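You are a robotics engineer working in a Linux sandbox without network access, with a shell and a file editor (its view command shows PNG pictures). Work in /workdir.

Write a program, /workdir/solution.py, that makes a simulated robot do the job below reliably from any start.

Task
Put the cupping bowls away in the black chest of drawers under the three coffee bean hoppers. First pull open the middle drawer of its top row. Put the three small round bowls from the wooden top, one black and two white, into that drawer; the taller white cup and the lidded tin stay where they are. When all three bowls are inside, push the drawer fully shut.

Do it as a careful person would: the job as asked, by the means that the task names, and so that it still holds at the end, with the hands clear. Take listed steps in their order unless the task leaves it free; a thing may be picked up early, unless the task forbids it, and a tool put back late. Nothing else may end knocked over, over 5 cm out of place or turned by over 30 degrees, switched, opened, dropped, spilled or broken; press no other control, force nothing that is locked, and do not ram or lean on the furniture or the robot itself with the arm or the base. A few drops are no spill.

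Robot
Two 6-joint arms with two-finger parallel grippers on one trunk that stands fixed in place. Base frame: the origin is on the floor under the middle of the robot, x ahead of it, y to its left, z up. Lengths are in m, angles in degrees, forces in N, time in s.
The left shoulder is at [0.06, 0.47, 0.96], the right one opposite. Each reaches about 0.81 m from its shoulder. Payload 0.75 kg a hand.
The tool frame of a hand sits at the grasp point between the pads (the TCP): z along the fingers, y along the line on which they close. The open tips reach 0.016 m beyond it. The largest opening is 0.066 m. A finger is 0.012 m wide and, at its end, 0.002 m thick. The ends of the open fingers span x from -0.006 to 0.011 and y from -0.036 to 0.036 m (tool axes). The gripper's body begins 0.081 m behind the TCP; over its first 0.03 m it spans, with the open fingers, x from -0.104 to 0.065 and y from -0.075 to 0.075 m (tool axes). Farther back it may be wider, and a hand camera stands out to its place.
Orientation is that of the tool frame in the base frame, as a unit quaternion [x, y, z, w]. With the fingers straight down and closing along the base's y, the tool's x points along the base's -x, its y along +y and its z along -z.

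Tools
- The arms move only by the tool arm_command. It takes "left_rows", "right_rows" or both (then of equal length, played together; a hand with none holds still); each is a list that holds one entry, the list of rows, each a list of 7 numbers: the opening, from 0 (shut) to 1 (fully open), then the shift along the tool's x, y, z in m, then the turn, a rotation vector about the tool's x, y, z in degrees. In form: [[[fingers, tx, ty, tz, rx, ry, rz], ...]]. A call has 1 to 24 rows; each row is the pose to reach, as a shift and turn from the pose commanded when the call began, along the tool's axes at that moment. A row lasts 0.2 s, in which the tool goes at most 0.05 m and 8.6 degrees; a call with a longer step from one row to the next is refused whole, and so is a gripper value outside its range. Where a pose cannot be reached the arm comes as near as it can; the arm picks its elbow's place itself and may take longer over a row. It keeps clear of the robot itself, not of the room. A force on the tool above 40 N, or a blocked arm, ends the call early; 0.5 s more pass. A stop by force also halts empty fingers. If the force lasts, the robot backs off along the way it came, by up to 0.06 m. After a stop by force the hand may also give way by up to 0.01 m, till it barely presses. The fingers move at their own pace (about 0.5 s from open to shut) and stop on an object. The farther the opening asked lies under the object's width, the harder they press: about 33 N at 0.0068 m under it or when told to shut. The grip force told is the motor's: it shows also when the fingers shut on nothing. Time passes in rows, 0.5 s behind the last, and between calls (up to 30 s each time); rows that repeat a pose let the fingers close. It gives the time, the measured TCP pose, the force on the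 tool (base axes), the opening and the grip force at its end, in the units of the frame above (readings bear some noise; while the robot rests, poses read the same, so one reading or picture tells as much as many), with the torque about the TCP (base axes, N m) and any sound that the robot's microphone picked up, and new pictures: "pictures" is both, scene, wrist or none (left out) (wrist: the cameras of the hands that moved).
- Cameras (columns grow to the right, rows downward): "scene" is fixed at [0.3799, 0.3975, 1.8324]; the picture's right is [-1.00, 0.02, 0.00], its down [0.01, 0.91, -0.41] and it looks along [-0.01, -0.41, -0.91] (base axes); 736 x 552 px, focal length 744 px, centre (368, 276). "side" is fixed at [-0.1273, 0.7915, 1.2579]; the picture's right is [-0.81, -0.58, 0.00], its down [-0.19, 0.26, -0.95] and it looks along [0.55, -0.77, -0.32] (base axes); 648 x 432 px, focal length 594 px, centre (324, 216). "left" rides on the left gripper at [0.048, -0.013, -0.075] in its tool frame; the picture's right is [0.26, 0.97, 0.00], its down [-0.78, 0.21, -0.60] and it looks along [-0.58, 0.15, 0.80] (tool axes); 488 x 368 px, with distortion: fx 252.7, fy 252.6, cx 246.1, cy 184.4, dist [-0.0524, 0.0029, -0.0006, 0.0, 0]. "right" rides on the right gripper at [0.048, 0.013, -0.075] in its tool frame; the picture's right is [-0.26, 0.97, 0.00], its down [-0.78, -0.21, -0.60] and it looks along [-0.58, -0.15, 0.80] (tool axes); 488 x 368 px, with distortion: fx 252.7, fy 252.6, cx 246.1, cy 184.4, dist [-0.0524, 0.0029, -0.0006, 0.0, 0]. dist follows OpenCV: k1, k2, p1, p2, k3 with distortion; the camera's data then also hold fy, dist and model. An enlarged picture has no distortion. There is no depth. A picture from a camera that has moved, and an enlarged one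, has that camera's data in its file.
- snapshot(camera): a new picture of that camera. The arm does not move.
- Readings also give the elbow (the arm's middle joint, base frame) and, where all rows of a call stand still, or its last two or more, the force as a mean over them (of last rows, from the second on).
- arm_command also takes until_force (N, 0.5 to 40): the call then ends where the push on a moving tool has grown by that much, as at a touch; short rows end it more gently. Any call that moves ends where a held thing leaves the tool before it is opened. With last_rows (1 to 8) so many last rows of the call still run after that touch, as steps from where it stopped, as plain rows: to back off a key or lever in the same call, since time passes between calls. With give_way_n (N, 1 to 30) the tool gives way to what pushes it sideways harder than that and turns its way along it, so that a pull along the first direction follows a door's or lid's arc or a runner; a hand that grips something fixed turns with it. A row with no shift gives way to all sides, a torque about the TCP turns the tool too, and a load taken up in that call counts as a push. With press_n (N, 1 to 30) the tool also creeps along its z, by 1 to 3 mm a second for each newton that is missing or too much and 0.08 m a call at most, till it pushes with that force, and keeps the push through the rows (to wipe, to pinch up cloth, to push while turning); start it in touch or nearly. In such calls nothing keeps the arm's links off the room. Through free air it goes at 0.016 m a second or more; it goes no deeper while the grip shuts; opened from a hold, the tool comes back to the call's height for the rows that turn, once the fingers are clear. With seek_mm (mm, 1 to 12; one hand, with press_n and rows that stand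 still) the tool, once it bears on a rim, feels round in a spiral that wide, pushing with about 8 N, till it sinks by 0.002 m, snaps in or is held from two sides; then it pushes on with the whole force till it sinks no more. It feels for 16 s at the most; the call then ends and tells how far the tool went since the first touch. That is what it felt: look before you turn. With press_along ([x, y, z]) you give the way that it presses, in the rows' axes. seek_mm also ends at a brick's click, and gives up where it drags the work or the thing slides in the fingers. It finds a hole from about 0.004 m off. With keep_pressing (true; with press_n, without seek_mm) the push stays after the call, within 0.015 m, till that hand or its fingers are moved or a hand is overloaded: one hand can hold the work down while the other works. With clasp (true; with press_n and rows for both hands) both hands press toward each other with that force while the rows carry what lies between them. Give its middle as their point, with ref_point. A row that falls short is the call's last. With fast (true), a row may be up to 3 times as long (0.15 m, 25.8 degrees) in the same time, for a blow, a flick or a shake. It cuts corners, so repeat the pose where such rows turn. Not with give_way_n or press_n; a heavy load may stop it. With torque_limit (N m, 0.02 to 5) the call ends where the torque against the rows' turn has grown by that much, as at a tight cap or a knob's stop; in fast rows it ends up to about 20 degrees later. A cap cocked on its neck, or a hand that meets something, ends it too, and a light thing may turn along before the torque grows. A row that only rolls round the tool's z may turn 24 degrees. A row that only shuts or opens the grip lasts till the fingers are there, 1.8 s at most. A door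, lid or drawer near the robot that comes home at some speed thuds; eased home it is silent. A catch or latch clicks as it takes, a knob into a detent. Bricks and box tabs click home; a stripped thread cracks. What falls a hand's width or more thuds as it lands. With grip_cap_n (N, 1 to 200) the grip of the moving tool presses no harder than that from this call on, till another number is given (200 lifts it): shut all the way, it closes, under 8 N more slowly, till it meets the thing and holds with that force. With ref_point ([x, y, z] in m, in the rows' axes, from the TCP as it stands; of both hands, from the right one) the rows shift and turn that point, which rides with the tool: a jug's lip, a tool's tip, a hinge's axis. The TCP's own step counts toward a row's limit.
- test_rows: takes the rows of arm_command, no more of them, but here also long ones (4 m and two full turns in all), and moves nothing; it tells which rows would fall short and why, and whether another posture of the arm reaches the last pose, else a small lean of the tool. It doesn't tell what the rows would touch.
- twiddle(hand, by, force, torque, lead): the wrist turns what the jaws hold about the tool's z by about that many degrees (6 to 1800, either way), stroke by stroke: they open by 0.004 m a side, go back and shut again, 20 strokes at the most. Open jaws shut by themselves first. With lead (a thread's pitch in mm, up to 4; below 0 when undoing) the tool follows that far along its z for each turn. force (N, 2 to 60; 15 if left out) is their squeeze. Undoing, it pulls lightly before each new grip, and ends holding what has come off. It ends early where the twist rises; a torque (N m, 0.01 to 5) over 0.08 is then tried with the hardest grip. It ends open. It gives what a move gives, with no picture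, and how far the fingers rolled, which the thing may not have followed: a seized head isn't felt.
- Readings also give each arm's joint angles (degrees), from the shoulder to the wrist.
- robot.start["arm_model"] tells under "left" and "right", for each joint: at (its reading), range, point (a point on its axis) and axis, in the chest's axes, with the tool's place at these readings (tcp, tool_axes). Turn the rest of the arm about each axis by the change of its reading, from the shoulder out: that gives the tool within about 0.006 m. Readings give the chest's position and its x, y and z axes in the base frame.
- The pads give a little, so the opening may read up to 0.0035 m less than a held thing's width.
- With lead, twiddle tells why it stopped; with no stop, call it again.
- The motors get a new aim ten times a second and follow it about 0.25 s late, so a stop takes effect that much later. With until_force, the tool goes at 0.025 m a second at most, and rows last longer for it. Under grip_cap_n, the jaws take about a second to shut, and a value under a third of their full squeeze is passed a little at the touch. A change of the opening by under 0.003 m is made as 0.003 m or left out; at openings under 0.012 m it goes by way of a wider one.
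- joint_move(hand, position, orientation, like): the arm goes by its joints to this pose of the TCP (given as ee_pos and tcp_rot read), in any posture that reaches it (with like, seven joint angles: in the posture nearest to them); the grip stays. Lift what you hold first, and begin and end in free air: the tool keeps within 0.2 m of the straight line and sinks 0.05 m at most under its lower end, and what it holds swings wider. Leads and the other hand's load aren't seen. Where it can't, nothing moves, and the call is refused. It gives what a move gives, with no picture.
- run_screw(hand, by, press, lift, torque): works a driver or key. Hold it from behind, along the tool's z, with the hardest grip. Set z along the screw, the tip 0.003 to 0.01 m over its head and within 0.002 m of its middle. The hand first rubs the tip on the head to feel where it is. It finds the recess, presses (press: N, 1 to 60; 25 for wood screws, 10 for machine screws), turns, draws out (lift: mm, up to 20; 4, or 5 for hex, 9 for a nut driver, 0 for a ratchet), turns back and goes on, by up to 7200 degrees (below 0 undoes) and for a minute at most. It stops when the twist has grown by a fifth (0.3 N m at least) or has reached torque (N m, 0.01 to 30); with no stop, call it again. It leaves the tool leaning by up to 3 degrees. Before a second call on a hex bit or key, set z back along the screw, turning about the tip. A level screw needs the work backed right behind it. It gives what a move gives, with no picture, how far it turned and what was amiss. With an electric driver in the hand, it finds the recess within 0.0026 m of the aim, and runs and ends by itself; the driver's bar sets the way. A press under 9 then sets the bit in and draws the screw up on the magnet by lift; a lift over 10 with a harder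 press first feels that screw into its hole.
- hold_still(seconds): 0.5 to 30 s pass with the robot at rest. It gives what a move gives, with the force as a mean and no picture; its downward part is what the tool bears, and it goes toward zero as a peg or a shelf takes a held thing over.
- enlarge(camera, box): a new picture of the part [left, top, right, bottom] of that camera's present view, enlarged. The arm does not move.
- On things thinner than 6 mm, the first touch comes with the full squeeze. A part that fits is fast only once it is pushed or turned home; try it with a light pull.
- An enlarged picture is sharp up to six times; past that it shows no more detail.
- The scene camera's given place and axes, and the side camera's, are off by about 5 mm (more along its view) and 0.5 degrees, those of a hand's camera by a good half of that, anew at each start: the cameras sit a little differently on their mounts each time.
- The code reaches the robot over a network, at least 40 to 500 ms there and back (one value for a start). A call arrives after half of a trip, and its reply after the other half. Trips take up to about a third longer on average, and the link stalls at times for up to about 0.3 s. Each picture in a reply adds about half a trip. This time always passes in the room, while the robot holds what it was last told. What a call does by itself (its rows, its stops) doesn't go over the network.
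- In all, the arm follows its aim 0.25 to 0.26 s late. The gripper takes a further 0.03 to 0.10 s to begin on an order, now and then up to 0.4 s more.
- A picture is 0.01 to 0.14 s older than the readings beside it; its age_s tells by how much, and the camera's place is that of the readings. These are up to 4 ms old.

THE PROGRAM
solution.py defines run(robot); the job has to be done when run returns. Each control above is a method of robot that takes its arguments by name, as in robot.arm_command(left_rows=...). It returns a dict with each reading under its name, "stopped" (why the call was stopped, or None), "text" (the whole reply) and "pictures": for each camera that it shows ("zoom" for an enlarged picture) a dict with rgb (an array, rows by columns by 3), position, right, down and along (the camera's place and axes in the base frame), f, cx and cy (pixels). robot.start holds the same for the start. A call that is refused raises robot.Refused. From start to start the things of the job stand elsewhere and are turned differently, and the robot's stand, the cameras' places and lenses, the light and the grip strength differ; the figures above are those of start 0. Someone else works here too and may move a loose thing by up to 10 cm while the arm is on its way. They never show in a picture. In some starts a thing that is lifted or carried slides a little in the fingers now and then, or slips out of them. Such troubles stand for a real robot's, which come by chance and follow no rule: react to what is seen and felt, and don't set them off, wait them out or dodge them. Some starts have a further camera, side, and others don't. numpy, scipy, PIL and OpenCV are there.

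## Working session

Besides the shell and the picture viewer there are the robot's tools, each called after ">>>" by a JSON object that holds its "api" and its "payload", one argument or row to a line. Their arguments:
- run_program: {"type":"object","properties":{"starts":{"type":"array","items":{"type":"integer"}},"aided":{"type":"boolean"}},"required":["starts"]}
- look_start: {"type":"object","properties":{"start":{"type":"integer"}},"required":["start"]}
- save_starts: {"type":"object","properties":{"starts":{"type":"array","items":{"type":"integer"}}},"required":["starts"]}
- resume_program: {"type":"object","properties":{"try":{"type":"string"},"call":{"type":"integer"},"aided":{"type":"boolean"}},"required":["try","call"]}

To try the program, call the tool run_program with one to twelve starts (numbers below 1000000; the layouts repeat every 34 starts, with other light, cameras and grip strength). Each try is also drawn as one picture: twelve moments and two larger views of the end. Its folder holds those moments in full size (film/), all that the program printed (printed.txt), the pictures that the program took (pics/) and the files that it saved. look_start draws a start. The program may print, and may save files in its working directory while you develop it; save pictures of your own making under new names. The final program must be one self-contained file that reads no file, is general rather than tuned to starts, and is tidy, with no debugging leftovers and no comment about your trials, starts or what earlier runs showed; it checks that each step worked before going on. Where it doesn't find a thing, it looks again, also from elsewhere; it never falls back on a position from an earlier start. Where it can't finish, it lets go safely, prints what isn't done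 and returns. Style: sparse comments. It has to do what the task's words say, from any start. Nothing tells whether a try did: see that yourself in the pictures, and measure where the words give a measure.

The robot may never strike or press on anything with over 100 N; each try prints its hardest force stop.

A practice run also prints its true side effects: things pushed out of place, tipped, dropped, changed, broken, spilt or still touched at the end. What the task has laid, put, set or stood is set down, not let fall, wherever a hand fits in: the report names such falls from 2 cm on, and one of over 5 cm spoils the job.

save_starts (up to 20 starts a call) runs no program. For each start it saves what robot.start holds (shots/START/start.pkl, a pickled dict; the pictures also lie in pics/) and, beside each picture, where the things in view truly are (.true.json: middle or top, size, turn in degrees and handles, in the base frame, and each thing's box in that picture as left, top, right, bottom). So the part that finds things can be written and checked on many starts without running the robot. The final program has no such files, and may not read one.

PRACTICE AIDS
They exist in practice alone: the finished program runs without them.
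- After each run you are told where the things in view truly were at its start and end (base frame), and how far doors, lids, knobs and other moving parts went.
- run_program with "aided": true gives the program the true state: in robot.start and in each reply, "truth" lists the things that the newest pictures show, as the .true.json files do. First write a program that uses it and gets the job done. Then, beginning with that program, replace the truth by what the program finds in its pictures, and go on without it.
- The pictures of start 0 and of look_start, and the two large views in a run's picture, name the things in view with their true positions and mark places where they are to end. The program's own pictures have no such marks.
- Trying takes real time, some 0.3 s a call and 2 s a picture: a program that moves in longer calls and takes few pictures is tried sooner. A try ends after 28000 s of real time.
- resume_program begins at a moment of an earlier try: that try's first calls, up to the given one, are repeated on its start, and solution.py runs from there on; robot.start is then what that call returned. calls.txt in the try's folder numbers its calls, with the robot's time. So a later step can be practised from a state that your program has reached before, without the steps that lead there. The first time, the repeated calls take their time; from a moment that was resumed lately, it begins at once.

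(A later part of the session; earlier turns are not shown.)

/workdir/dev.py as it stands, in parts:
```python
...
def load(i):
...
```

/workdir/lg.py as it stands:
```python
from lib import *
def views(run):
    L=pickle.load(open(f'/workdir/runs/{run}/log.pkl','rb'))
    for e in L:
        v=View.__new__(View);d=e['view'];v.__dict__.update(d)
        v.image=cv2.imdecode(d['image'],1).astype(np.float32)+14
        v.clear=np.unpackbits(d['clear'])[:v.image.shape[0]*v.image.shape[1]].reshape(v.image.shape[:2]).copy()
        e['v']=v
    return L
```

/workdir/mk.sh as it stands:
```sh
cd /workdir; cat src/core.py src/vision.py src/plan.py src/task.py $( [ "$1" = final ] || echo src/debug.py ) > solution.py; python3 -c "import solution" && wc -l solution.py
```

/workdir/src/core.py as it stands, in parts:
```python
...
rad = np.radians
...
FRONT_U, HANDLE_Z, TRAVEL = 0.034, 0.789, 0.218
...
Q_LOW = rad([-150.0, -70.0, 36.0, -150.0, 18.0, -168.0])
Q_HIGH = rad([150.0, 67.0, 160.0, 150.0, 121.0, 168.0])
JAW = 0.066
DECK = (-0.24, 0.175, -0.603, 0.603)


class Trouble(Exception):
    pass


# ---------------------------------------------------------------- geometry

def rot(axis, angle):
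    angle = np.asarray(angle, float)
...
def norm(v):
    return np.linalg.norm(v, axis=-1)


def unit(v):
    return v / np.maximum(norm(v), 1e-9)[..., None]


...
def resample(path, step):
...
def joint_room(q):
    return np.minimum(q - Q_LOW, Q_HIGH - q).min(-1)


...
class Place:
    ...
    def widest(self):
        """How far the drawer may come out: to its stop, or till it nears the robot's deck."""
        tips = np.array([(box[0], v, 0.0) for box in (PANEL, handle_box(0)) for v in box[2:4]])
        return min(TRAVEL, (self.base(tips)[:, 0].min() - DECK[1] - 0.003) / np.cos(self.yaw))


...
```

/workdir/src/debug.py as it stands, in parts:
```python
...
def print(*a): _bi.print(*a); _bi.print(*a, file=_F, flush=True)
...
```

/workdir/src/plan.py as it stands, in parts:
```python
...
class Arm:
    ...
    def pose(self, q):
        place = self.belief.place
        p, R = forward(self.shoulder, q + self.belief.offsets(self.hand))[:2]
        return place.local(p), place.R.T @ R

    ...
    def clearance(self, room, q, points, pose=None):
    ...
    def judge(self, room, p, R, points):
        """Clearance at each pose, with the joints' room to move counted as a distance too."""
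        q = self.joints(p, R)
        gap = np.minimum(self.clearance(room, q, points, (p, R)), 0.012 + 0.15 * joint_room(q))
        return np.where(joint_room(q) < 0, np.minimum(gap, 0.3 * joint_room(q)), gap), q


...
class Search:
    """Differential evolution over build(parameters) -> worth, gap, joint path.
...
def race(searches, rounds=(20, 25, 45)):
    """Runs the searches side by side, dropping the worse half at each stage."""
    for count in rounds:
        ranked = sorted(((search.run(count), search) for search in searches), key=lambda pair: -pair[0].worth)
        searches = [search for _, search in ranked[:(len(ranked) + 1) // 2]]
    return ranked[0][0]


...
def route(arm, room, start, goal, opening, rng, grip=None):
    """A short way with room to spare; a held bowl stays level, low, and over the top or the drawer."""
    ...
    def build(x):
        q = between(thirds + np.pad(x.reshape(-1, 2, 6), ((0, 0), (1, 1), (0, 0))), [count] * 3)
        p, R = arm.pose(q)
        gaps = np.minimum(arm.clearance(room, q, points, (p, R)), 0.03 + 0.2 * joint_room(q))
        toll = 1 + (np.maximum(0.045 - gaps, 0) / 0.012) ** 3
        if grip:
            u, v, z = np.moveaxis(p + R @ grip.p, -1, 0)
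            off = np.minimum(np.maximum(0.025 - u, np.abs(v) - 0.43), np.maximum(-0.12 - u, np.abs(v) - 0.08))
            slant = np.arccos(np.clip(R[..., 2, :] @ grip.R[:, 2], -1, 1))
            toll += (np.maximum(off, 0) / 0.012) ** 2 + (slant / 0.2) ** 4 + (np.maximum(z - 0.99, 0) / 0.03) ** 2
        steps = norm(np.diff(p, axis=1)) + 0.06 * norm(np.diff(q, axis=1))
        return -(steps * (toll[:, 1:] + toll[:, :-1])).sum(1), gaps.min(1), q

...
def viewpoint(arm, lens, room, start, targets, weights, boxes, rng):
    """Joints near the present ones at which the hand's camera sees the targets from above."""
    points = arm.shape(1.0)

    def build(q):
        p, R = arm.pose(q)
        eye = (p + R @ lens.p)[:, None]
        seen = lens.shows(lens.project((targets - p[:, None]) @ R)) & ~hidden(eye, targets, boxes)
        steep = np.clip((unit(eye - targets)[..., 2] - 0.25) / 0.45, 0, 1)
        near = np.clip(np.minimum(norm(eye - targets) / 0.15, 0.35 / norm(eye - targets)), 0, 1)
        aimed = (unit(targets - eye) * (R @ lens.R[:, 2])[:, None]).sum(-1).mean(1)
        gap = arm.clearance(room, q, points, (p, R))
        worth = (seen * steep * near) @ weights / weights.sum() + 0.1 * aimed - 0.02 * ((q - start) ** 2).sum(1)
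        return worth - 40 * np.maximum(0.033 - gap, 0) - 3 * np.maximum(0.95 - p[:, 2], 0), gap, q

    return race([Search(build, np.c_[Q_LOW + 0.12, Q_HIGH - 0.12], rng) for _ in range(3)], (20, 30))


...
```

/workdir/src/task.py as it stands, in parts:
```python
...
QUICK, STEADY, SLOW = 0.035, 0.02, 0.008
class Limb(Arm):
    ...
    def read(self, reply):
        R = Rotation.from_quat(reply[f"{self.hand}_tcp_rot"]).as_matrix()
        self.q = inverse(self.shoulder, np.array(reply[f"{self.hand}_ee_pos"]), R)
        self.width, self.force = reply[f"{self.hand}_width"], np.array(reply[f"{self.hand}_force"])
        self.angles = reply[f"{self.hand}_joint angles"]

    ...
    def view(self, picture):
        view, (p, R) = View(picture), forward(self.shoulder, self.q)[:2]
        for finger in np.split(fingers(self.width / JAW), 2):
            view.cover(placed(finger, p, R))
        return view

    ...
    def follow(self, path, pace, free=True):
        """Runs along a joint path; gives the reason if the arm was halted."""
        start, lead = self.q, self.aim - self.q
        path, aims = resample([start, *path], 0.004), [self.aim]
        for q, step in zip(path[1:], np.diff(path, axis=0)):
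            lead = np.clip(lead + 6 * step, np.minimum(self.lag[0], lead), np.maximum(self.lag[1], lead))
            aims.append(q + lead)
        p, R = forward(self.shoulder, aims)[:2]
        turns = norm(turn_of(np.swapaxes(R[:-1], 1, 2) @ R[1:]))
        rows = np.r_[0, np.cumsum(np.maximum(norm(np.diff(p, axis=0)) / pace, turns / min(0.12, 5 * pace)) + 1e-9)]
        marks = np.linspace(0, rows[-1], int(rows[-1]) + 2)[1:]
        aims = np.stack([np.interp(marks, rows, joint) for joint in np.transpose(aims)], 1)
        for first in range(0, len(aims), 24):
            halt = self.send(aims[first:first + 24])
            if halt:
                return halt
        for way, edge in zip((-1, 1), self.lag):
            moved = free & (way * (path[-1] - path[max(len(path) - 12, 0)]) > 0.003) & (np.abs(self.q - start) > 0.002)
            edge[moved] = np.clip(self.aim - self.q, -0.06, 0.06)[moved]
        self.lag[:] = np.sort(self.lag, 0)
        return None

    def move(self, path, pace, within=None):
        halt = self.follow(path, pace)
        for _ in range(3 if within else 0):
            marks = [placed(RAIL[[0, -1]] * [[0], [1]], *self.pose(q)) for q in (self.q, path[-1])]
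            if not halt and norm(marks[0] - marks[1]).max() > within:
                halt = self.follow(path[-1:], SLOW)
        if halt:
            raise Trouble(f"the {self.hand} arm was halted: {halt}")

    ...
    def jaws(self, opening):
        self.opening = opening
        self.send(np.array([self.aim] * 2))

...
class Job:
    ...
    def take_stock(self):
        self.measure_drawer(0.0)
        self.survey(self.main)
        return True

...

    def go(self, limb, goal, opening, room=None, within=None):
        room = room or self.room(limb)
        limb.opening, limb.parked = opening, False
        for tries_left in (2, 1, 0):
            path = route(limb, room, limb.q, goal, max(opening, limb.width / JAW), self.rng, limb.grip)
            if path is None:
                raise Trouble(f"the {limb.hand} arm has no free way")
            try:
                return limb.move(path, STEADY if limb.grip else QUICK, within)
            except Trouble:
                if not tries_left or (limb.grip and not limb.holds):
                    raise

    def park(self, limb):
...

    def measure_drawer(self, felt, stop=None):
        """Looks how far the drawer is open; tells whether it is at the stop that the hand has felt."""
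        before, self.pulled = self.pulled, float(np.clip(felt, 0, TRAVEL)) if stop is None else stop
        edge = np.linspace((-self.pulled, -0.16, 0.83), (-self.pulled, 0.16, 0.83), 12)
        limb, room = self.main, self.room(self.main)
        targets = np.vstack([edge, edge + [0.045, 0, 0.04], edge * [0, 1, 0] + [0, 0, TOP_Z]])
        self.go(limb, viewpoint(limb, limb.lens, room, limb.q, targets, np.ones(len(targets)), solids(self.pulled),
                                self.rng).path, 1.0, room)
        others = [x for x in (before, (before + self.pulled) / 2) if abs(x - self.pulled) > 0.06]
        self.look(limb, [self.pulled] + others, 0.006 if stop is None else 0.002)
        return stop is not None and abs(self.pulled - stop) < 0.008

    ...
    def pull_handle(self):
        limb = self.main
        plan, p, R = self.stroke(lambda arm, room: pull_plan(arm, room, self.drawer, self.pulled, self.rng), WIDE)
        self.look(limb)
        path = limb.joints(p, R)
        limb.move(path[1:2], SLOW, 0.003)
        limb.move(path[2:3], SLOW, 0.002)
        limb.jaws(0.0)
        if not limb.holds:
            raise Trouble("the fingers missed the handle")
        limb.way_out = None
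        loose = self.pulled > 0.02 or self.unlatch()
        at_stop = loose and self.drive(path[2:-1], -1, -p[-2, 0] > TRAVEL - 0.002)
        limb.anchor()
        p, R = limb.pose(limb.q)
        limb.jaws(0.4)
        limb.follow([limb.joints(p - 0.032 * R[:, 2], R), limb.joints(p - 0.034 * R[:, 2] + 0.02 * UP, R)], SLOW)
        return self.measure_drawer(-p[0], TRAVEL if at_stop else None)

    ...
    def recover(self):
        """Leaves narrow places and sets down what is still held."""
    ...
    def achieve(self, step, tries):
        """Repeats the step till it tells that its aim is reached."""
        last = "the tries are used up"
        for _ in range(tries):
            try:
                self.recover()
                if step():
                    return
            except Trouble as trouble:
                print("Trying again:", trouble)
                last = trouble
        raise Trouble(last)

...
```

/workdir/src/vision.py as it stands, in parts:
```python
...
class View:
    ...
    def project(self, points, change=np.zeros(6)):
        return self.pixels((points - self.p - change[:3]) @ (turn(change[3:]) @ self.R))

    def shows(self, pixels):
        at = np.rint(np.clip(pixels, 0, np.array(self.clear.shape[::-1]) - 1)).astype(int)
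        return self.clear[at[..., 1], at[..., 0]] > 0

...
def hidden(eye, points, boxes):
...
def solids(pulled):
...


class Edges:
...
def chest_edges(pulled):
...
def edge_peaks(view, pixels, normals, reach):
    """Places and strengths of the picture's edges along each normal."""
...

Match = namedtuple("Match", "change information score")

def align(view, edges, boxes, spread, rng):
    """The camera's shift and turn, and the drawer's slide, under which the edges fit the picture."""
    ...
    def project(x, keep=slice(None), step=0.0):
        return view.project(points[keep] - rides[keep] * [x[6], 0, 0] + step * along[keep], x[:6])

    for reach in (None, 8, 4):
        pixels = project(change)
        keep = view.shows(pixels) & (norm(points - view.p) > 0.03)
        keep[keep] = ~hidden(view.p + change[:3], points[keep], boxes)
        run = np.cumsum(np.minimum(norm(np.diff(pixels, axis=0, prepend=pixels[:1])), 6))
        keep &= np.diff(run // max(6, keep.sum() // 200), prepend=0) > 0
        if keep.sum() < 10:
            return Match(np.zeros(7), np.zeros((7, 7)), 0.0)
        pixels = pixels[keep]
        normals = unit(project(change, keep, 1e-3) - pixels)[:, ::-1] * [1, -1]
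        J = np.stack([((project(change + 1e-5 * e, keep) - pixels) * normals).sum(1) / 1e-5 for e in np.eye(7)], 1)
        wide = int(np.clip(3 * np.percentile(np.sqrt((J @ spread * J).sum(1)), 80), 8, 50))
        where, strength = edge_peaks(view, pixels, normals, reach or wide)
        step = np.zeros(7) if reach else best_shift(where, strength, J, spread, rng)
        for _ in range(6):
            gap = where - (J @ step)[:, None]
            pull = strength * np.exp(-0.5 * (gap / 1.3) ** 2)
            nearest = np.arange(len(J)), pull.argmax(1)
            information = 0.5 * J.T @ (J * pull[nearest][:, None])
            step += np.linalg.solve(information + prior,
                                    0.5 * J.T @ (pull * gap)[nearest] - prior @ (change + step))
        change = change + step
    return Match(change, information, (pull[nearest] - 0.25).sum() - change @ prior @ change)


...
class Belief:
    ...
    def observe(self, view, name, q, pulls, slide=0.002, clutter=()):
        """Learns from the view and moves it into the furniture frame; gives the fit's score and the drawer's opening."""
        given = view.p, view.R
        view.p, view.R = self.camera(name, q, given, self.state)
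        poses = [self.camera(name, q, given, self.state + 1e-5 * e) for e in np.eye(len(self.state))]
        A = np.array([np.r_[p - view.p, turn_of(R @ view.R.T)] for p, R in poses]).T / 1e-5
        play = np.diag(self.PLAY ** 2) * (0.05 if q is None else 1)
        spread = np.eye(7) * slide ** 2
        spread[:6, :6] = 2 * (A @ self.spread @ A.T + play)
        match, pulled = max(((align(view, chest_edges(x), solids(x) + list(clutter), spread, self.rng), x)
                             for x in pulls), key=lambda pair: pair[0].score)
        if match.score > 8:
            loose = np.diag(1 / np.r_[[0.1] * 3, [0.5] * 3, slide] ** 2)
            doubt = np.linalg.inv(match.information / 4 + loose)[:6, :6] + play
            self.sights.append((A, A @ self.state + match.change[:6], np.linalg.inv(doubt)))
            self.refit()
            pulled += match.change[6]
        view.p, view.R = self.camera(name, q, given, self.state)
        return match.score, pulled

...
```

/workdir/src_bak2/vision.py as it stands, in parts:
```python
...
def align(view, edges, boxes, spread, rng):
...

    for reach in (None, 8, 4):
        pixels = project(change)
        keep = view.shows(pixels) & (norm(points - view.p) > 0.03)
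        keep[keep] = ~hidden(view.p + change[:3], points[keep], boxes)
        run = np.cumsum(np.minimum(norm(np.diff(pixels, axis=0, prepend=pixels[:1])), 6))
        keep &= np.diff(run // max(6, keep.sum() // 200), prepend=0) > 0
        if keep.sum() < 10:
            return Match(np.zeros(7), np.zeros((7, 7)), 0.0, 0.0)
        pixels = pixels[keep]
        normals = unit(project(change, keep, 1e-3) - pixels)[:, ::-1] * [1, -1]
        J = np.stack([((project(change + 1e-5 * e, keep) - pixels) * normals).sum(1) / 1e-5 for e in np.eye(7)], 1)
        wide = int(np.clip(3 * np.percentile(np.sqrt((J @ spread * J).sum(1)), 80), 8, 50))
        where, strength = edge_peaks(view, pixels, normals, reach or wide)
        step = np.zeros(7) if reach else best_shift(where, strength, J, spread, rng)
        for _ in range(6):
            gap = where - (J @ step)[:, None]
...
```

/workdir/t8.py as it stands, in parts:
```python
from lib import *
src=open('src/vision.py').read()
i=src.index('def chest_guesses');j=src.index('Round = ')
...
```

View /workdir/view/a.png

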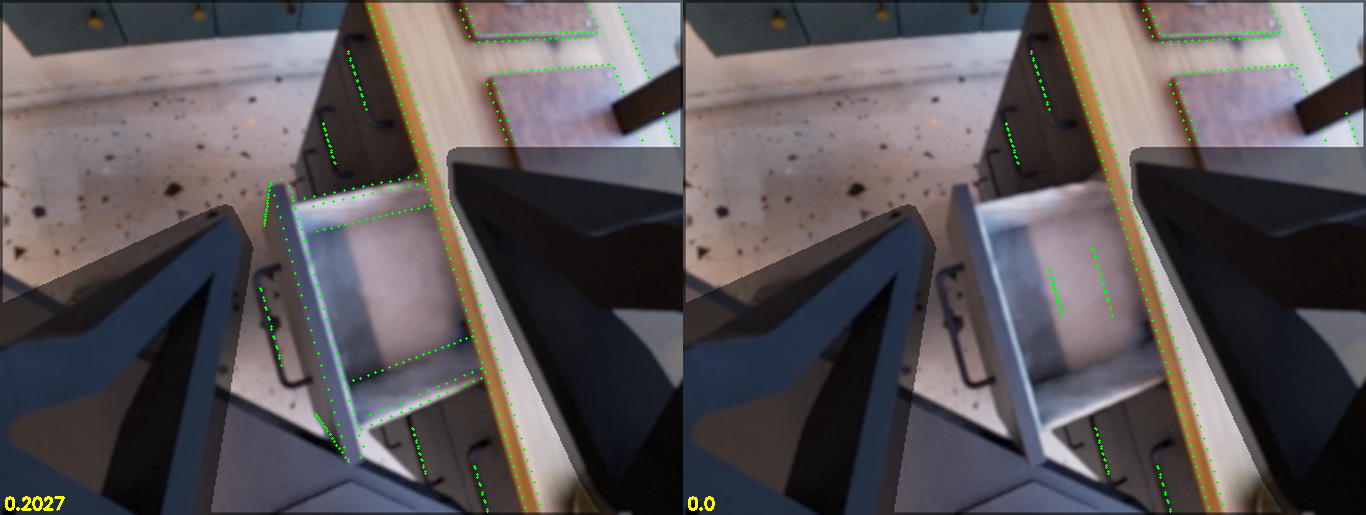

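```bash
cd /workdir && grep -n "halted" runs/019_start132/log.txt | cut -c1-60; n=$(grep -n "stopped in row" runs/019_start132/log.txt | head -1 | cut -d: -f1); sed -n "$((n-14)),$((n+32))p" runs/019_start132/log.txt | cut -c1-200 | sed 's/(the readings.*//'
```

```text
192:Trying again: the right arm was halted: stopped in row 2
295:Trying again: the right arm was halted: stopped in row 1
 220.4 STOW 1
 220.4    route ends [35, 35] ('gap', 25, 'len', 386) [48, 41, 47, -11, 77, -66]
 230.8    mv r at [-61, -27, 966] err [-1, 0, -9] [-1, 0, 0] F [1, -20, -5] w 6 lead [2, -5, -9, -5, 1, -3] 
 230.8     grip sc 14 tilt 14 lean 6 centre [-1, 46, 8]
 230.8   look 20 right sc 40 chg [-1, -3, 0] [5, -2, 0] pulled 217 place [552, -64] -44.3 off [8, 2, -2, -7, -29, 38]
 235.4    mv r at [-76, 0, 833] err [0, -1, -10] [-1, 0, 0] F [0, -32, 0] w 6 lead [-2, -4, -11, 1, -1, -2] 
 237.0    mv r at [-76, 2, 837] err [0, 1, -6] [0, 0, 0] F [-1, 28, -4] w 6 lead [-1, -27, -6, 0, 2, 2] 
 238.3    mv r at [-76, -2, 834] err [0, -3, -9] [-1, 0, 0] F [0, 35, -6] w 6 lead [2, -34, 3, -4, -2, 1] 
 239.8    mv r at [-77, 2, 842] err [-1, 1, 0] [0, 0, 0] F [-2, 30, -6] w 6 lead [0, -39, 3, 0, -8, -2] 
 239.8     grip sc 19 tilt 13 lean 7 centre [-1, 43, 11]
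 239.8   look 21 right sc 17 chg [0, -1, 4] [-4, -6, 3] pulled 218 place [552, -64] -44.3 off [8, 1, -1, -7, -29, 38]
 244.2    mv r at [-75, -16, 767] err [1, -4, -16] [-1, 0, 0] F [-2, -32, 6] w 6 lead [-1, -17, -10, 3, 3, -3] 
 246.0    mv r at [-77, -17, 767] err [0, -5, -15] [-2, 0, 0] F [0, -2, -8] w 6 lead [2, -52, -2, 3, -5, -2] 
 248.5    anchor right lead [1, -26, 0, 0, -3, 0] 
 248.5    mv r at [-78, -12, 776] err [-1, 0, -6] [0, 0, 0] F [0, 10, -5] w 6 lead [1, -26, 0, 0, -3, 0] stopped in row 2 (right hand): the force on the tool passed its limit at 40 N 
Trying again: the right arm was halted: stopped in row 2 (right hand): the force on the tool passed its limit at 40 N 
 250.9    anchor right lead [2, -26, 1, -2, -5, 1] 
 250.9    mv r at [-77, -11, 780] err [-13, 18, -195] [-10, 15, 2] F [1, 7, -5] w 6 lead [2, -26, 1, -2, -5, 1] stopped in row 3 (right hand): the force on the tool passed its limit at 40 N (the readi
 250.9 SET_DOWN right
 250.9    route ends [7, 26] ('gap', 7, 'len', 558) [24, -17, 126, -10, 63, 70]
 254.2    anchor right lead [0, -28, 2, 0, -6, 1] 
 254.2    mv r at [-73, -10, 803] err [-140, 364, -171] [-8, -17, 152] F [-2, 2, -5] w 6 lead [0, -28, 2, 0, -6, 1] stopped in row 4 (right hand): the force on the tool passed its limit at 40 N (the r
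 254.2    route ends [13, 26] none [24, -17, 126, -10, 63, 70]
Trying again: the right arm has no free way
 254.2 SET_DOWN right
 254.2    route ends [13, 26] ('gap', 9, 'len', 539) [24, -17, 126, -10, 63, 70]
 262.7    anchor right lead [0, -25, -2, 1, -2, 1] 
 262.7    mv r at [-71, -11, 812] err [-138, 363, -162] [-7, -18, 150] F [2, 24, -4] w 6 lead [0, -25, -2, 1, -2, 1] stopped in row 3 (right hand): the force on the tool passed its limit at 40 N (the 
 262.7    route ends [11, 26] ('gap', 8, 'len', 515) [24, -17, 126, -10, 63, 70]
 265.8    anchor right lead [1, -27, -3, -2, 0, 0] 
 265.8    mv r at [-68, -14, 815] err [-135, 360, -159] [-7, -17, 147] F [1, 32, -4] w 6 lead [1, -27, -3, -2, 0, 0] stopped in row 3 (right hand): the force on the tool passed its limit at 40 N (the 
 265.8    route ends [11, 26] none [24, -17, 126, -10, 63, 70]
Trying again: the right arm has no free way
 265.8 SET_DOWN right
 265.8    route ends [11, 26] none [24, -17, 126, -10, 63, 70]
Trying again: the right arm has no free way
 265.8 SET_DOWN right
 265.8    route ends [11, 26] none [24, -17, 126, -10, 63, 70]
Trying again: the right arm has no free way
 265.8 SET_DOWN right
 265.8    route ends [11, 26] none [24, -17, 126, -10, 63, 70]
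Trying again: the right arm has no free way
 265.8 SET_DOWN right
 265.8    route ends [11, 26] none [24, -17, 126, -10, 63, 70]
Trying again: the right arm has no free way
 265.8 SET_DOWN right
 265.8    route ends [11, 26] none [24, -17, 126, -10, 63, 70]
```

```bash
cd /workdir && awk '$1>=20 && $1<135' runs/019_start158/log.txt | grep -E "PULL|DRIVE|drive|MEASURE|look|plan|SHOVE" | cut -c1-170; grep -E "plan stow|stowed \[" runs/019_start158/log.txt | cut -c1-120
cat > t12.py <<'E'
from lg import *
import glob
def ride_pull(view,x,rng,clutter):
    edges=chest_edges(x);boxes=solids(x)+clutter
    spread=np.diag(np.r_[[.003]*3,[.008]*3,.006]**2)
    m=align(view,edges,boxes,spread,rng);c=m.change
    points, along, radius, rides = np.split(edges.rows, [3, 6, 7], axis=1)
    points = points + radius * unit(np.cross(along, points - view.p))
    pr=lambda step=0: view.project(points-rides*[c[6],0,0]+step*along,c[:6])
    px=pr();keep=view.shows(px)&~hidden(view.p+c[:3],points,boxes)
    run=np.cumsum(np.minimum(norm(np.diff(px,axis=0,prepend=px[:1])),6));keep&=np.diff(run//6,prepend=0)>0
    n=unit(pr(1e-3)-px)[:,::-1]*[1,-1]
    if keep.sum()<3: return m.score,0,0,0,0
    w,s=edge_peaks(view,px[keep],n[keep],4)
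    pull=(s*np.exp(-.5*(w/1.3)**2)).max(1);r=rides[keep,0]>0
    return m.score,r.sum(),pull[r].mean() if r.any() else 0,(~r).sum(),pull[~r].mean()
out=[]
for run in sorted(glob.glob('runs/01[89]_*')):
    run=os.path.basename(run);L=views(run);rng=np.random.default_rng(0)
    for k,e in enumerate(L):
        if e['step']!='measure_drawer' and not (e['hand'] is None and k<12): continue
        true=e['pulled'] if (run,k)!=('019_start148',5) else .203
        hs=[true]+[x for x in (0,.1,.218) if abs(x-true)>.06]
        res=[ride_pull(e['v'],x,rng,[]) for x in hs]
        out.append((run,k,e['hand'],hs,res))
pickle.dump(out,open('hyp.pkl','wb'))
E
time python3 t12.py
```

```text
  28.4   look 2 right sc 62 chg [-2, 5, -2] [3, 5, -5] pulled 0 place [395, -422] -45.1 off [12, -5, 4, -29, 12, 35]
  28.4 PULL_HANDLE
  28.4   plan pull_plan w 89 gap 20 [-1.0, 0.02, 1.04, -0.39, -0.3, -0.09, 0.19]
  41.0   look 3 right sc 24 chg [-2, 1, -1] [-10, -8, -4] pulled 0 place [396, -423] -45.0 off [12, -3, 3, -30, 15, 33]
  46.5   look 4 right sc 25 chg [-1, 0, 0] [-3, -2, -2] pulled 0 place [396, -423] -45.0 off [12, -3, 3, -31, 16, 33]
  59.3 DRIVE -1
  69.6   drive -> False
  74.1 MEASURE_DRAWER 0.19525667215671488
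  74.1   plan viewpoint w 1002 gap 35 [1.28, -0.35, 1.96, -0.65, 1.42, -2.72]
  78.8   look 5 right sc 74 chg [-5, 2, -1] [-3, -7, 5] pulled 195 place [396, -424] -45.0 off [12, -2, 3, -32, 15, 32]
  78.8   look 6 scene sc 104 chg [1, 2, 1] [-1, 1, 0] pulled 194 place [396, -424] -45.0 off 
  78.8   plan viewpoint w 781 gap 35 [0.01, -0.68, 1.92, -0.72, 1.49, -1.84]
  89.1   look 7 right sc 42 chg [-4, 3, -3] [-1, -5, 6] pulled 194 place [395, -425] -45.0 off [13, -4, 7, -32, 13, 32]
  89.1   plan stow_plan w 3 gap 7 [-1.0, 0.02, -0.0, 6.33, 0.71, 0.21, 0.1, -0.01, -0.0]
  89.1   plan stow_plan w 4 gap 9 [-1.0, 0.02, 0.0, 6.33, 0.68, 0.22, 0.11, -0.0, -0.0]
  89.1   plan stow_plan w 4 gap 9 [-1.0, 0.02, 0.0, 0.03, 0.65, 0.22, 0.14, -0.0, -0.0]
 107.9   look 8 right sc 13 chg [-1, 1, -2] [4, 3, -3] pulled 194 place [394, -424] -45.1 off [13, -4, 8, -32, 13, 33]
 107.9   look 9 scene sc 94 chg [1, 2, 1] [-1, 0, 0] pulled 194 place [394, -424] -45.1 off 
 107.9   plan viewpoint w 824 gap 35 [-1.1, -0.56, 1.82, 0.73, 1.38, 1.37]
 116.7   look 10 right sc 34 chg [1, -6, 0] [6, 0, 4] pulled 194 place [395, -424] -45.1 off [13, -2, 6, -31, 14, 33]
 116.7   plan stow_plan w 3 gap 8 [-1.0, 0.02, 0.0, 0.06, 0.69, 0.22, 0.11, -0.01, 0.0]
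 116.7   plan stow_plan w 4 gap 9 [-1.0, 0.02, 0.0, 0.05, 0.69, 0.22, 0.1, -0.01, -0.0]
 116.7   plan stow_plan w 4 gap 9 [-1.0, 0.02, -0.0, 0.04, 0.66, 0.23, 0.13, -0.01, 0.0]
 133.2   look 11 right sc 18 chg [0, 0, 0] [2, 0, -2] pulled 194 place [395, -424] -45.1 off [13, -2, 6, -31, 13, 34]
  89.1   plan stow_plan w 3 gap 7 [-1.0, 0.02, -0.0, 6.33, 0.71, 0.21, 0.1, -0.01, -0.0]
  89.1   plan stow_plan w 4 gap 9 [-1.0, 0.02, 0.0, 6.33, 0.68, 0.22, 0.11, -0.0, -0.0]
  89.1   plan stow_plan w 4 gap 9 [-1.0, 0.02, 0.0, 0.03, 0.65, 0.22, 0.14, -0.0, -0.0]
 116.7   plan stow_plan w 3 gap 8 [-1.0, 0.02, 0.0, 0.06, 0.69, 0.22, 0.11, -0.01, 0.0]
 116.7   plan stow_plan w 4 gap 9 [-1.0, 0.02, 0.0, 0.05, 0.69, 0.22, 0.1, -0.01, -0.0]
 116.7   plan stow_plan w 4 gap 9 [-1.0, 0.02, -0.0, 0.04, 0.66, 0.23, 0.13, -0.01, 0.0]
 143.8   plan stow_plan w 2 gap 5 [-1.0, 0.02, -0.0, 0.05, -0.84, 0.16, 0.12, -0.0, -0.01]
 181.6  stowed [[-2, -4]]
 190.3   plan stow_plan w 5 gap 14 [1.0, -0.07, -0.05, 3.42, 0.16, -0.17, -0.0, -0.0, -0.0]
 190.3   plan stow_plan w 6 gap 16 [-1.0, -0.07, 0.05, 3.03, 0.16, 0.18, 0.0, 0.0, 0.01]
 190.3   plan stow_plan w 6 gap 14 [1.0, -0.07, -0.05, 3.37, 0.25, -0.09, -0.02, 0.0, -0.0]
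 252.5  stowed [[-93, -54], [-5, -6]]
 260.9   plan stow_plan w 5 gap 13 [-1.0, -0.07, 0.05, 3.07, 0.16, 0.18, 0.01, 0.0, 0.01]
 317.5  stowed [[-93, -54], [-90, 54], [-6, -4]]
real	0m37.501s
user	0m36.220s
sys	0m0.315s
```

```bash
cd /workdir && python3 - <<'E'
import pickle,numpy as np
out=pickle.load(open('hyp.pkl','rb'))
for cam in ('hand','scene'):
  rows=[o for o in out if (o[2] is None)==(cam=='scene')]
  print(cam,len(rows))
  for base in (.25,.2,.15,.12,.1):
    m=[]
    for run,k,h,hs,res in rows:
        sc=[r[0]+(.25-base)*(r[1]+r[3]) for r in res]
        m.append((sc[0]-max(sc[1:]),hs[0]>.03,run,k))
    op=sorted(x[0] for x in m if x[1]);cl=sorted(x[0] for x in m if not x[1])
    print(' base',base,'open margins',np.round(op[:5]),'closed',np.round(cl[:5]))
  tr=[(r[1],r[2]) for o in rows for x,r in zip(o[3][:1],o[4][:1]) if x>.03]
  fa=[(r[1],r[2]) for o in rows for x,r in zip(o[3][1:],o[4][1:]) if x>.03]
  print(' true open ride mean',np.percentile([t[1] for t in tr],[0,10,50,100]).round(2),'n',np.percentile([t[0] for t in tr],[0,50]))
  print(' false open ride mean',np.percentile([t[1] for t in fa],[0,50,90,100]).round(2),'n',np.percentile([t[0] for t in fa],[0,50]))
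E
```

```text
hand 68
 base 0.25 open margins [-1.  6. 16. 18. 19.] closed [4. 7. 8. 9. 9.]
 base 0.2 open margins [ 8. 14. 24. 25. 26.] closed [-1.  1.  4.  4.  4.]
 base 0.15 open margins [16. 22. 32. 33. 33.] closed [-6. -4. -2. -0. -0.]
 base 0.12 open margins [21. 27. 36. 36. 37.] closed [-9. -7. -5. -3. -3.]
 base 0.1 open margins [25. 30. 38. 39. 39.] closed [-11.  -9.  -7.  -5.  -5.]
 true open ride mean [0.31 0.33 0.44 0.5 ] n [181. 201.]
 false open ride mean [0.06 0.12 0.22 0.27] n [ 46. 148.]
scene 42
 base 0.25 open margins [-23. -17. -12. -10.  -9.] closed [ 7. 12. 12. 13. 13.]
 base 0.2 open margins [-17. -11.  -6.  -4.  -2.] closed [ 4. 10. 10. 11. 12.]
 base 0.15 open margins [-11.  -5.   1.   2.   3.] closed [1. 8. 8. 9. 9.]
 base 0.12 open margins [-7. -1.  4.  5.  6.] closed [-1.  7.  7.  7.  8.]
 base 0.1 open margins [-5.  2.  6.  7.  7.] closed [-3.  6.  6.  7.  7.]
 true open ride mean [0.33 0.35 0.46 0.55] n [ 75.  137.5]
 false open ride mean [0.07 0.14 0.26 0.34] n [ 38.  101.5]
```

```bash
cd /workdir && python3 - <<'E'
import pickle,numpy as np
out=pickle.load(open('hyp.pkl','rb'))
for cam in ('hand','scene'):
  rows=[o for o in out if (o[2] is None)==(cam=='scene')]
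  print(cam,len(rows))
  for base in (.28,.25,.22,.2,.18):
   for mode in ('all','ride'):
    m=[]
    for run,k,h,hs,res in rows:
        sc=[r[1]*(r[2]-base)+(mode=='all')*r[3]*(r[4]-base) for r in res]
        m.append((sc[0]-max(sc[1:]),hs[0]>.03,run,k))
    op=sorted(x[0] for x in m if x[1]);cl=sorted(x[0] for x in m if not x[1])
    print(' base',base,mode,'open margins',np.round(op[:5]),'closed',np.round(cl[:5]))
  for closed in (True,False):
    fa=[(r[1],r[2]) for o in rows if (o[3][0]<.03)==closed for x,r in zip(o[3][1:],o[4][1:]) if x>.03]
    print(' truly closed' if closed else ' truly open','false ride mean',np.percentile([t[1] for t in fa],[0,50,90,100]).round(2))
E
```

```text
hand 68
 base 0.28 all open margins [13. 15. 17. 22. 24.] closed [ 5.  6.  7.  8. 10.]
 base 0.28 ride open margins [ 8.  9. 13. 17. 23.] closed [3. 4. 5. 6. 7.]
 base 0.25 all open margins [17. 20. 21. 27. 29.] closed [2. 3. 3. 5. 7.]
 base 0.25 ride open margins [13. 14. 19. 22. 28.] closed [-1. -1.  2.  2.  3.]
 base 0.22 all open margins [22. 24. 26. 31. 35.] closed [-1. -1.  0.  2.  4.]
 base 0.22 ride open margins [18. 19. 25. 28. 34.] closed [-6. -6. -3. -2. -1.]
 base 0.2 all open margins [25. 26. 28. 34. 38.] closed [-3. -3. -2.  0.  2.]
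 base 0.2 ride open margins [22. 23. 27. 31. 38.] closed [-9. -9. -6. -4. -4.]
 base 0.18 all open margins [28. 29. 31. 36. 40.] closed [-6. -5. -4. -1. -1.]
 base 0.18 ride open margins [25. 26. 30. 35. 40.] closed [-13. -12.  -9.  -7.  -7.]
 truly closed false ride mean [0.06 0.13 0.23 0.27]
 truly open false ride mean [0.08 0.12 0.16 0.18]
scene 42
 base 0.28 all open margins [ 2.  7.  8. 12. 12.] closed [-0.  1.  3.  6.  7.]
 base 0.28 ride open margins [ 6.  8. 10. 10. 10.] closed [-2. -2. -2. -0.  1.]
 base 0.25 all open margins [ 6.  9. 11. 14. 15.] closed [-1. -0.  1.  4.  5.]
 base 0.25 ride open margins [10. 12. 13. 13. 13.] closed [-5. -4. -3. -2. -1.]
 base 0.22 all open margins [10. 11. 15. 15. 17.] closed [-3. -2. -0.  3.  3.]
 base 0.22 ride open margins [14. 14. 16. 16. 17.] closed [-7. -6. -4. -3. -3.]
 base 0.2 all open margins [12. 12. 16. 17. 19.] closed [-4. -3. -2.  1.  2.]
 base 0.2 ride open margins [15. 17. 17. 18. 19.] closed [-9. -7. -5. -5. -3.]
 base 0.18 all open margins [14. 14. 16. 17. 21.] closed [-5. -4. -3. -0.  1.]
 base 0.18 ride open margins [16. 19. 19. 19. 20.] closed [-11.  -9.  -6.  -6.  -4.]
 truly closed false ride mean [0.07 0.14 0.29 0.34]
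 truly open false ride mean [0.09 0.14 0.2  0.28]
```

```bash
cd /workdir && sed -n 278,330p runs/019_start132/log.txt | cut -c1-170 | sed 's/(the readings.*//'; grep -l -E "short|reach" runs/01[89]*/log.txt; python3 - <<'E'
import re,glob,numpy as np
for f in sorted(glob.glob('/workdir/runs/01[89]*/log.txt')):
    F=[np.linalg.norm(eval(m)) for l in open(f) if ' mv ' in l for m in re.findall(r'F (\[.*?\])',l)]
    import pickle
    L=pickle.load(open(f.replace('.txt','.pkl'),'rb'))
    q2=[np.degrees(e['q'][2]) for e in L if e['hand']]
    print(f[14:27],'F 50/95/max',np.percentile(F,[50,95,100]).round(),'min elbow at looks',np.round(sorted(q2)[:4]))
E
```

```text
 349.8 STOW 1
 349.8    route ends [29, 35] ('gap', 24, 'len', 412) [49, 37, 53, -3, 71, -71]
 360.2    mv r at [-103, -32, 968] err [-2, 0, -7] [-1, 0, 1] F [4, -30, -9] w 6 lead [3, -5, -11, -3, 2, -1] 
 360.2     grip sc 8 tilt 15 lean 7 centre [-1, 46, 8]
 360.2   look 28 right sc 29 chg [0, -1, 0] [0, 1, 0] pulled 218 place [552, -64] -44.3 off [8, 1, -1, -7, -29, 39]
 364.8    mv r at [-69, -5, 862] err [1, -2, -8] [-1, 0, 0] F [0, -32, -2] w 6 lead [0, -4, -12, -4, 0, 4] 
 366.4    mv r at [-70, 1, 869] err [0, 3, -1] [1, 0, 0] F [0, 28, 0] w 6 lead [2, -25, -2, 0, 0, 1] 
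 367.4    mv r at [-72, -3, 866] err [-2, 0, -4] [0, 0, 0] F [0, 24, -4] w 6 lead [-1, -30, 5, 4, -2, -5] 
 368.6    mv r at [-70, -5, 863] err [1, -2, -6] [-1, 0, 0] F [-1, 35, -4] w 6 lead [-1, -36, 5, -2, -5, -4] 
 368.6     grip sc 21 tilt 15 lean 7 centre [-1, 46, 8]
 368.6   look 29 right sc 24 chg [-1, -1, 4] [-2, -4, -1] pulled 218 place [551, -64] -44.3 off [8, 1, -1, -7, -29, 39]
 372.9    mv r at [-83, -10, 783] err [-2, 1, 1] [0, 0, 0] F [0, -36, 2] w 6 lead [1, -2, -15, 2, 5, -3] 
 374.0    mv r at [-81, -11, 781] err [0, 1, -1] [0, 0, 0] F [-1, -37, 2] w 6 lead [-1, -9, -3, -2, -1, 3] 
 376.8    mv r at [-78, -13, 765] err [2, 4, 7] [1, -1, 0] F [1, 8, 5] w 6 lead [-1, -1, -4, 8, 1, 1] 
 378.2    jaws 0.3 w 0.0196
 383.1    anchor right lead [1, -20, 2, 2, -4, -1] 
 383.1    mv r at [-84, -13, 776] err [-3, -2, -6] [0, 0, 0] F [1, 13, -1] w 20 lead [1, -20, 2, 2, -4, -1] stopped in row 14 (right hand): the force on the tool passed i
Trying again: the right arm was halted: stopped in row 14 (right hand): the force on the tool passed its limit at 40 N 
 384.3    jaws 0.3 w 0.0196
 388.9    mv r at [-94, -28, 968] err [1, -3, -7] [-1, 0, 0] F [1, -2, -10] w 20 lead [4, -33, -1, -1, -5, 1] 
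 388.9 SURVEY right
 388.9   look 30 scene sc 78 chg [1, 3, 0] [-1, 0, 0] pulled 217 place [551, -64] -44.3 off 
 388.9   plan viewpoint w 751 gap 35 [0.5, -0.05, 1.29, -0.44, 1.98, -0.75]
 388.9    route ends [35, 35] ('gap', 35, 'len', 435) [28, -3, 74, -25, 113, -43]
 397.3    mv r at [97, -356, 1189] err [-3, -3, 9] [2, -1, 1] F [4, 16, 11] w 66 lead [-4, -16, -1, -3, 3, 2] 
 397.3   look 31 right sc 75 chg [-1, 1, 2] [1, -3, 1] pulled 217 place [551, -64] -44.3 off [8, 1, -1, -7, -29, 39]
 397.3     rounds [([0.37, 0.43], [191, -314])]
 397.3     rounds [([0.42, 0.29], [292, -283])]
 397.3   plan viewpoint w 716 gap 35 [0.14, 0.23, 0.92, -0.25, 1.77, -2.11]
 397.3    route ends [35, 35] ('gap', 35, 'len', 158) [8, 13, 52, -15, 101, -121]
 405.4    mv r at [246, -305, 1176] err [2, -5, 2] [0, 0, -1] F [-12, -16, -14] w 66 lead [1, -2, -9, 0, -2, -1] 
 405.4   look 32 right sc 63 chg [2, 0, -2] [7, 4, 1] pulled 218 place [551, -64] -44.3 off [8, 1, -1, -6, -29, 39]
 405.4     rounds [([0.37, 0.43, 0.29], [190, -314])]
 405.4     rounds [([0.42, 0.29, 0.42], [293, -285])]
 405.4   plan viewpoint w 513 gap 34 [0.18, 0.16, 1.11, -0.37, 1.75, -2.51]
 405.4    route ends [35, 34] ('gap', 34, 'len', 36) [10, 9, 64, -21, 100, -144]
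 412.6    mv r at [234, -324, 1148] err [1, 3, -3] [0, 0, 0] F [13, 16, 10] w 66 lead [2, -21, 0, -5, 1, -3] 
 412.6   look 33 right sc 41 chg [1, 1, -2] [4, 4, -2] pulled 218 place [551, -64] -44.3 off [8, 1, -1, -6, -29, 39]
 412.6     rounds [([0.37, 0.43, 0.29, 0.43], [190, -314])]
 412.6     rounds [([0.42, 0.29, 0.42, 0.4], [294, -285])]
 412.6   plan viewpoint w 291 gap 35 [0.81, 0.03, 1.31, -0.72, 1.39, -2.81]
 412.6    route ends [34, 35] ('gap', 34, 'len', 234) [47, 2, 75, -41, 80, -161]
 420.8    mv r at [49, -191, 1194] err [1, -1, -2] [0, 0, 0] F [0, 17, 9] w 66 lead [5, -17, -9, -6, 6, -6] 
 420.8   look 34 right sc 89 chg [-3, 2, -2] [0, -2, 2] pulled 217 place [551, -64] -44.3 off [8, 2, -1, -6, -29, 39]
 420.8     rounds [([0.37, 0.43, 0.29, 0.43, 0.34], [191, -314])]
 420.8     rounds [([0.42, 0.29, 0.42, 0.4, 0.0], [294, -285])]
 420.8  bowls [[191, -314]] tin [294, -285] base [[468, -422]]
 420.8  expected [[-5, -2]]
 420.8 INSPECT_DRAWER 2
 420.8   look 35 scene sc 74 chg [0, 3, 0] [-1, 0, -1] pulled 217 place [551, -64] -44.3 off 
 420.8     rounds [([0.45], [-89, -54]), ([0.32], [-2, -2])]
 420.8   plan viewpoint w 1087 gap 35 [0.95, 0.48, 1.3, -0.56, 0.96, -2.67]
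 420.8    route ends [35, 35] ('gap', 35, 'len', 288) [54, 28, 74, -32, 55, -153]
018_start108/ F 50/95/max [13. 29. 35.] min elbow at looks [42. 44. 45. 47.]
018_start114/ F 50/95/max [ 9. 15. 22.] min elbow at looks [78. 79. 85. 95.]
018_start115/ F 50/95/max [17. 29. 31.] min elbow at looks [50. 52. 54. 56.]
018_start117/ F 50/95/max [10. 25. 27.] min elbow at looks [43. 52. 54. 56.]
018_start118/ F 50/95/max [11. 23. 23.] min elbow at looks [62. 62. 62. 64.]
018_start119/ F 50/95/max [18. 30. 32.] min elbow at looks [49. 52. 54. 54.]
018_start120/ F 50/95/max [12. 18. 19.] min elbow at looks [73. 75. 81. 82.]
018_start122/ F 50/95/max [10. 24. 26.] min elbow at looks [49. 52. 53. 57.]
018_start123/ F 50/95/max [15. 29. 33.] min elbow at looks [45. 46. 51. 53.]
018_start124/ F 50/95/max [10. 18. 30.] min elbow at looks [79. 81. 83. 85.]
019_start127/ F 50/95/max [13. 28. 32.] min elbow at looks [44. 46. 46. 50.]
019_start128/ F 50/95/max [10. 16. 21.] min elbow at looks [70. 70. 74. 74.]
019_start129/ F 50/95/max [14. 28. 35.] min elbow at looks [40. 46. 47. 47.]
019_start130/ F 50/95/max [17. 30. 32.] min elbow at looks [44. 47. 48. 50.]
019_start132/ F 50/95/max [15. 33. 37.] min elbow at looks [42. 43. 46. 47.]
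019_start133/ F 50/95/max [16. 29. 31.] min elbow at looks [51. 51. 51. 55.]
019_start134/ F 50/95/max [10. 22. 24.] min elbow at looks [54. 58. 60. 66.]
019_start135/ F 50/95/max [13. 26. 33.] min elbow at looks [44. 44. 46. 48.]
019_start148/ F 50/95/max [ 8. 15. 17.] min elbow at looks [ 78. 100. 107. 112.]
019_start158/ F 50/95/max [10. 16. 21.] min elbow at looks [ 80. 100. 104. 104.]
```

```bash
cd /workdir && python3 - <<'E'
def sub(path, pairs):
    s=open(path).read()
    for a,b in pairs:
        assert s.count(a)==1,(path,a,s.count(a))
        s=s.replace(a,b)
    open(path,'w').write(s)
sub('src/core.py',[
('''class Trouble(Exception):
    pass
''','''class Trouble(Exception):
    pass


class Halted(Trouble):
    pass
'''),
('JAW = 0.066\n','STRETCHED = rad(60)  # With a straighter elbow the joints\' friction reads as a force near the arm\'s limit.\nJAW = 0.066\n'),
(' - DECK[1] - 0.003) / np.cos',' - DECK[1]) / np.cos'),
])
sub('src/vision.py',[
('Match = namedtuple("Match", "change information score")','Match = namedtuple("Match", "change information score support")'),
('''        keep &= np.diff(run // max(6, keep.sum() // 200), prepend=0) > 0
''','''        spacing = max(6, keep.sum() // 200)
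        keep &= np.diff(run // spacing, prepend=0) > 0
'''),
('np.zeros((7, 7)), 0.0)','np.zeros((7, 7)), 0.0, 0.0)'),
('''    return Match(change, information, (pull[nearest] - 0.25).sum() - change @ prior @ change)
''','''    fit, cost = (pull[nearest] - 0.25).sum(), change @ prior @ change
    return Match(change, information, fit - cost, (fit - 0.02 * len(J)) * spacing / 6 - cost / 2)
'''),
('''        """Learns from the view and moves it into the furniture frame; gives the fit's score and the drawer's opening."""
''','''        """Learns from the view and moves it into the furniture frame; gives the fit's score and the drawer's opening.

        The first of the pulls is the expected opening; another has to fit clearly better to be taken."""
'''),
('''for x in pulls), key=lambda pair: pair[0].score)''','''for x in pulls), key=lambda pair: pair[0].support + 8 * (pair[1] == pulls[0]))'''),
])
sub('src/plan.py',[
('''        gap = np.minimum(self.clearance(room, q, points, (p, R)), 0.012 + 0.15 * joint_room(q))
''','''        slack = np.minimum(0.012 + 0.15 * joint_room(q), 0.04 * (q[..., 2] - Q_LOW[2]))
        gap = np.minimum(self.clearance(room, q, points, (p, R)), slack)
'''),
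('''        toll = 1 + (np.maximum(0.045 - gaps, 0) / 0.012) ** 3
''','''        toll = 1 + (np.maximum(0.045 - gaps, 0) / 0.012) ** 3 + (np.maximum(STRETCHED - q[..., 2], 0) / 0.15) ** 2
'''),
('''    return race([Search(build, np.c_[Q_LOW + 0.12, Q_HIGH - 0.12], rng) for _ in range(3)], (20, 30))
''','''    bounds = np.c_[Q_LOW + 0.12, Q_HIGH - 0.12]
    bounds[2, 0] = STRETCHED
    return race([Search(build, bounds, rng) for _ in range(3)], (20, 30))
'''),
])
sub('src/task.py',[
('''        """Runs along a joint path; gives the reason if the arm was halted."""
        start, lead = self.q, self.aim - self.q
''','''        """Runs along a joint path, going on where friction explains a halt; gives the reason if it ends early."""
        halt = self.run_along(path, pace, free)
        for _ in range(4):
            if not (halt and free and "force" in halt and self.q[2] < STRETCHED):
                break
            path = resample(path, 0.02)
            path = path[np.argmin(norm(path - self.q)):]
            halt = self.run_along(path, min(pace, 0.012), free)
        return halt

    def run_along(self, path, pace, free):
        start, lead = self.q, self.aim - self.q
'''),
('raise Trouble(f"the {self.hand} arm was halted: {halt}")','raise Halted(f"the {self.hand} arm was halted: {halt}")'),
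('''        for tries_left in (2, 1, 0):
            path = route(limb, room, limb.q, goal, max(opening, limb.width / JAW), self.rng, limb.grip)
            if path is None:
                raise Trouble(f"the {limb.hand} arm has no free way")
            try:
                return limb.move(path, STEADY if limb.grip else QUICK, within)
            except Trouble:
                if not tries_left or (limb.grip and not limb.holds):
                    raise
''','''        path = route(limb, room, limb.q, goal, max(opening, limb.width / JAW), self.rng, limb.grip)
        if path is None:
            raise Trouble(f"the {limb.hand} arm has no free way")
        limb.move(path, STEADY if limb.grip else QUICK)
'''),
('def go(self, limb, goal, opening, room=None, within=None):','def go(self, limb, goal, opening, room=None):'),
('''    def measure_drawer(self, felt, stop=None):
        """Looks how far the drawer is open; tells whether it is at the stop that the hand has felt."""
        before, self.pulled = self.pulled, float(np.clip(felt, 0, TRAVEL)) if stop is None else stop
''','''    def measure_drawer(self, felt, stop=None, held=False):
        """Looks how far the drawer is open; tells whether it is at the stop that the hand has felt."""
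        self.pulled = float(np.clip(felt, 0, TRAVEL)) if stop is None else stop
'''),
('''        others = [x for x in (before, (before + self.pulled) / 2) if abs(x - self.pulled) > 0.06]
''','''        others = [] if held else [x for x in np.linspace(0, TRAVEL, 8) if abs(x - self.pulled) > 0.02]
'''),
('''        p, R = limb.pose(limb.q)
        limb.jaws(0.4)
''','''        held, (p, R) = limb.holds, limb.pose(limb.q)
        limb.jaws(0.4)
'''),
('TRAVEL if at_stop else None)','TRAVEL if at_stop else None, held)'),
('''                self.recover()
                if step():
                    return
''','''                self.recover()
                if isinstance(last, Halted):
                    self.measure_drawer(self.pulled)
                last = "the tries are used up"
                if step():
                    return
'''),
])
E
grep -n "self.go(" src/task.py | grep -v "room)" ; sed -n '/def achieve/,/raise Trouble(last)/p' src/task.py
```

```text
223:                self.go(limb, viewpoint(limb, limb.lens, room, limb.q, targets, weights, self.sight_blocks(),
298:        self.go(limb, plan.path[0], opening)
311:        self.go(limb, viewpoint(limb, limb.lens, room, limb.q, targets, np.ones(len(targets)), solids(self.pulled),
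472:        self.go(limb, way()[0], WIDE)
497:        self.go(limb, limb.joints(p + LIFT * UP, R), 0.0)
    def achieve(self, step, tries):
        """Repeats the step till it tells that its aim is reached."""
        last = "the tries are used up"
        for _ in range(tries):
            try:
                self.recover()
                if isinstance(last, Halted):
                    self.measure_drawer(self.pulled)
                last = "the tries are used up"
                if step():
                    return
            except Trouble as trouble:
                print("Trying again:", trouble)
                last = trouble
        raise Trouble(last)
```

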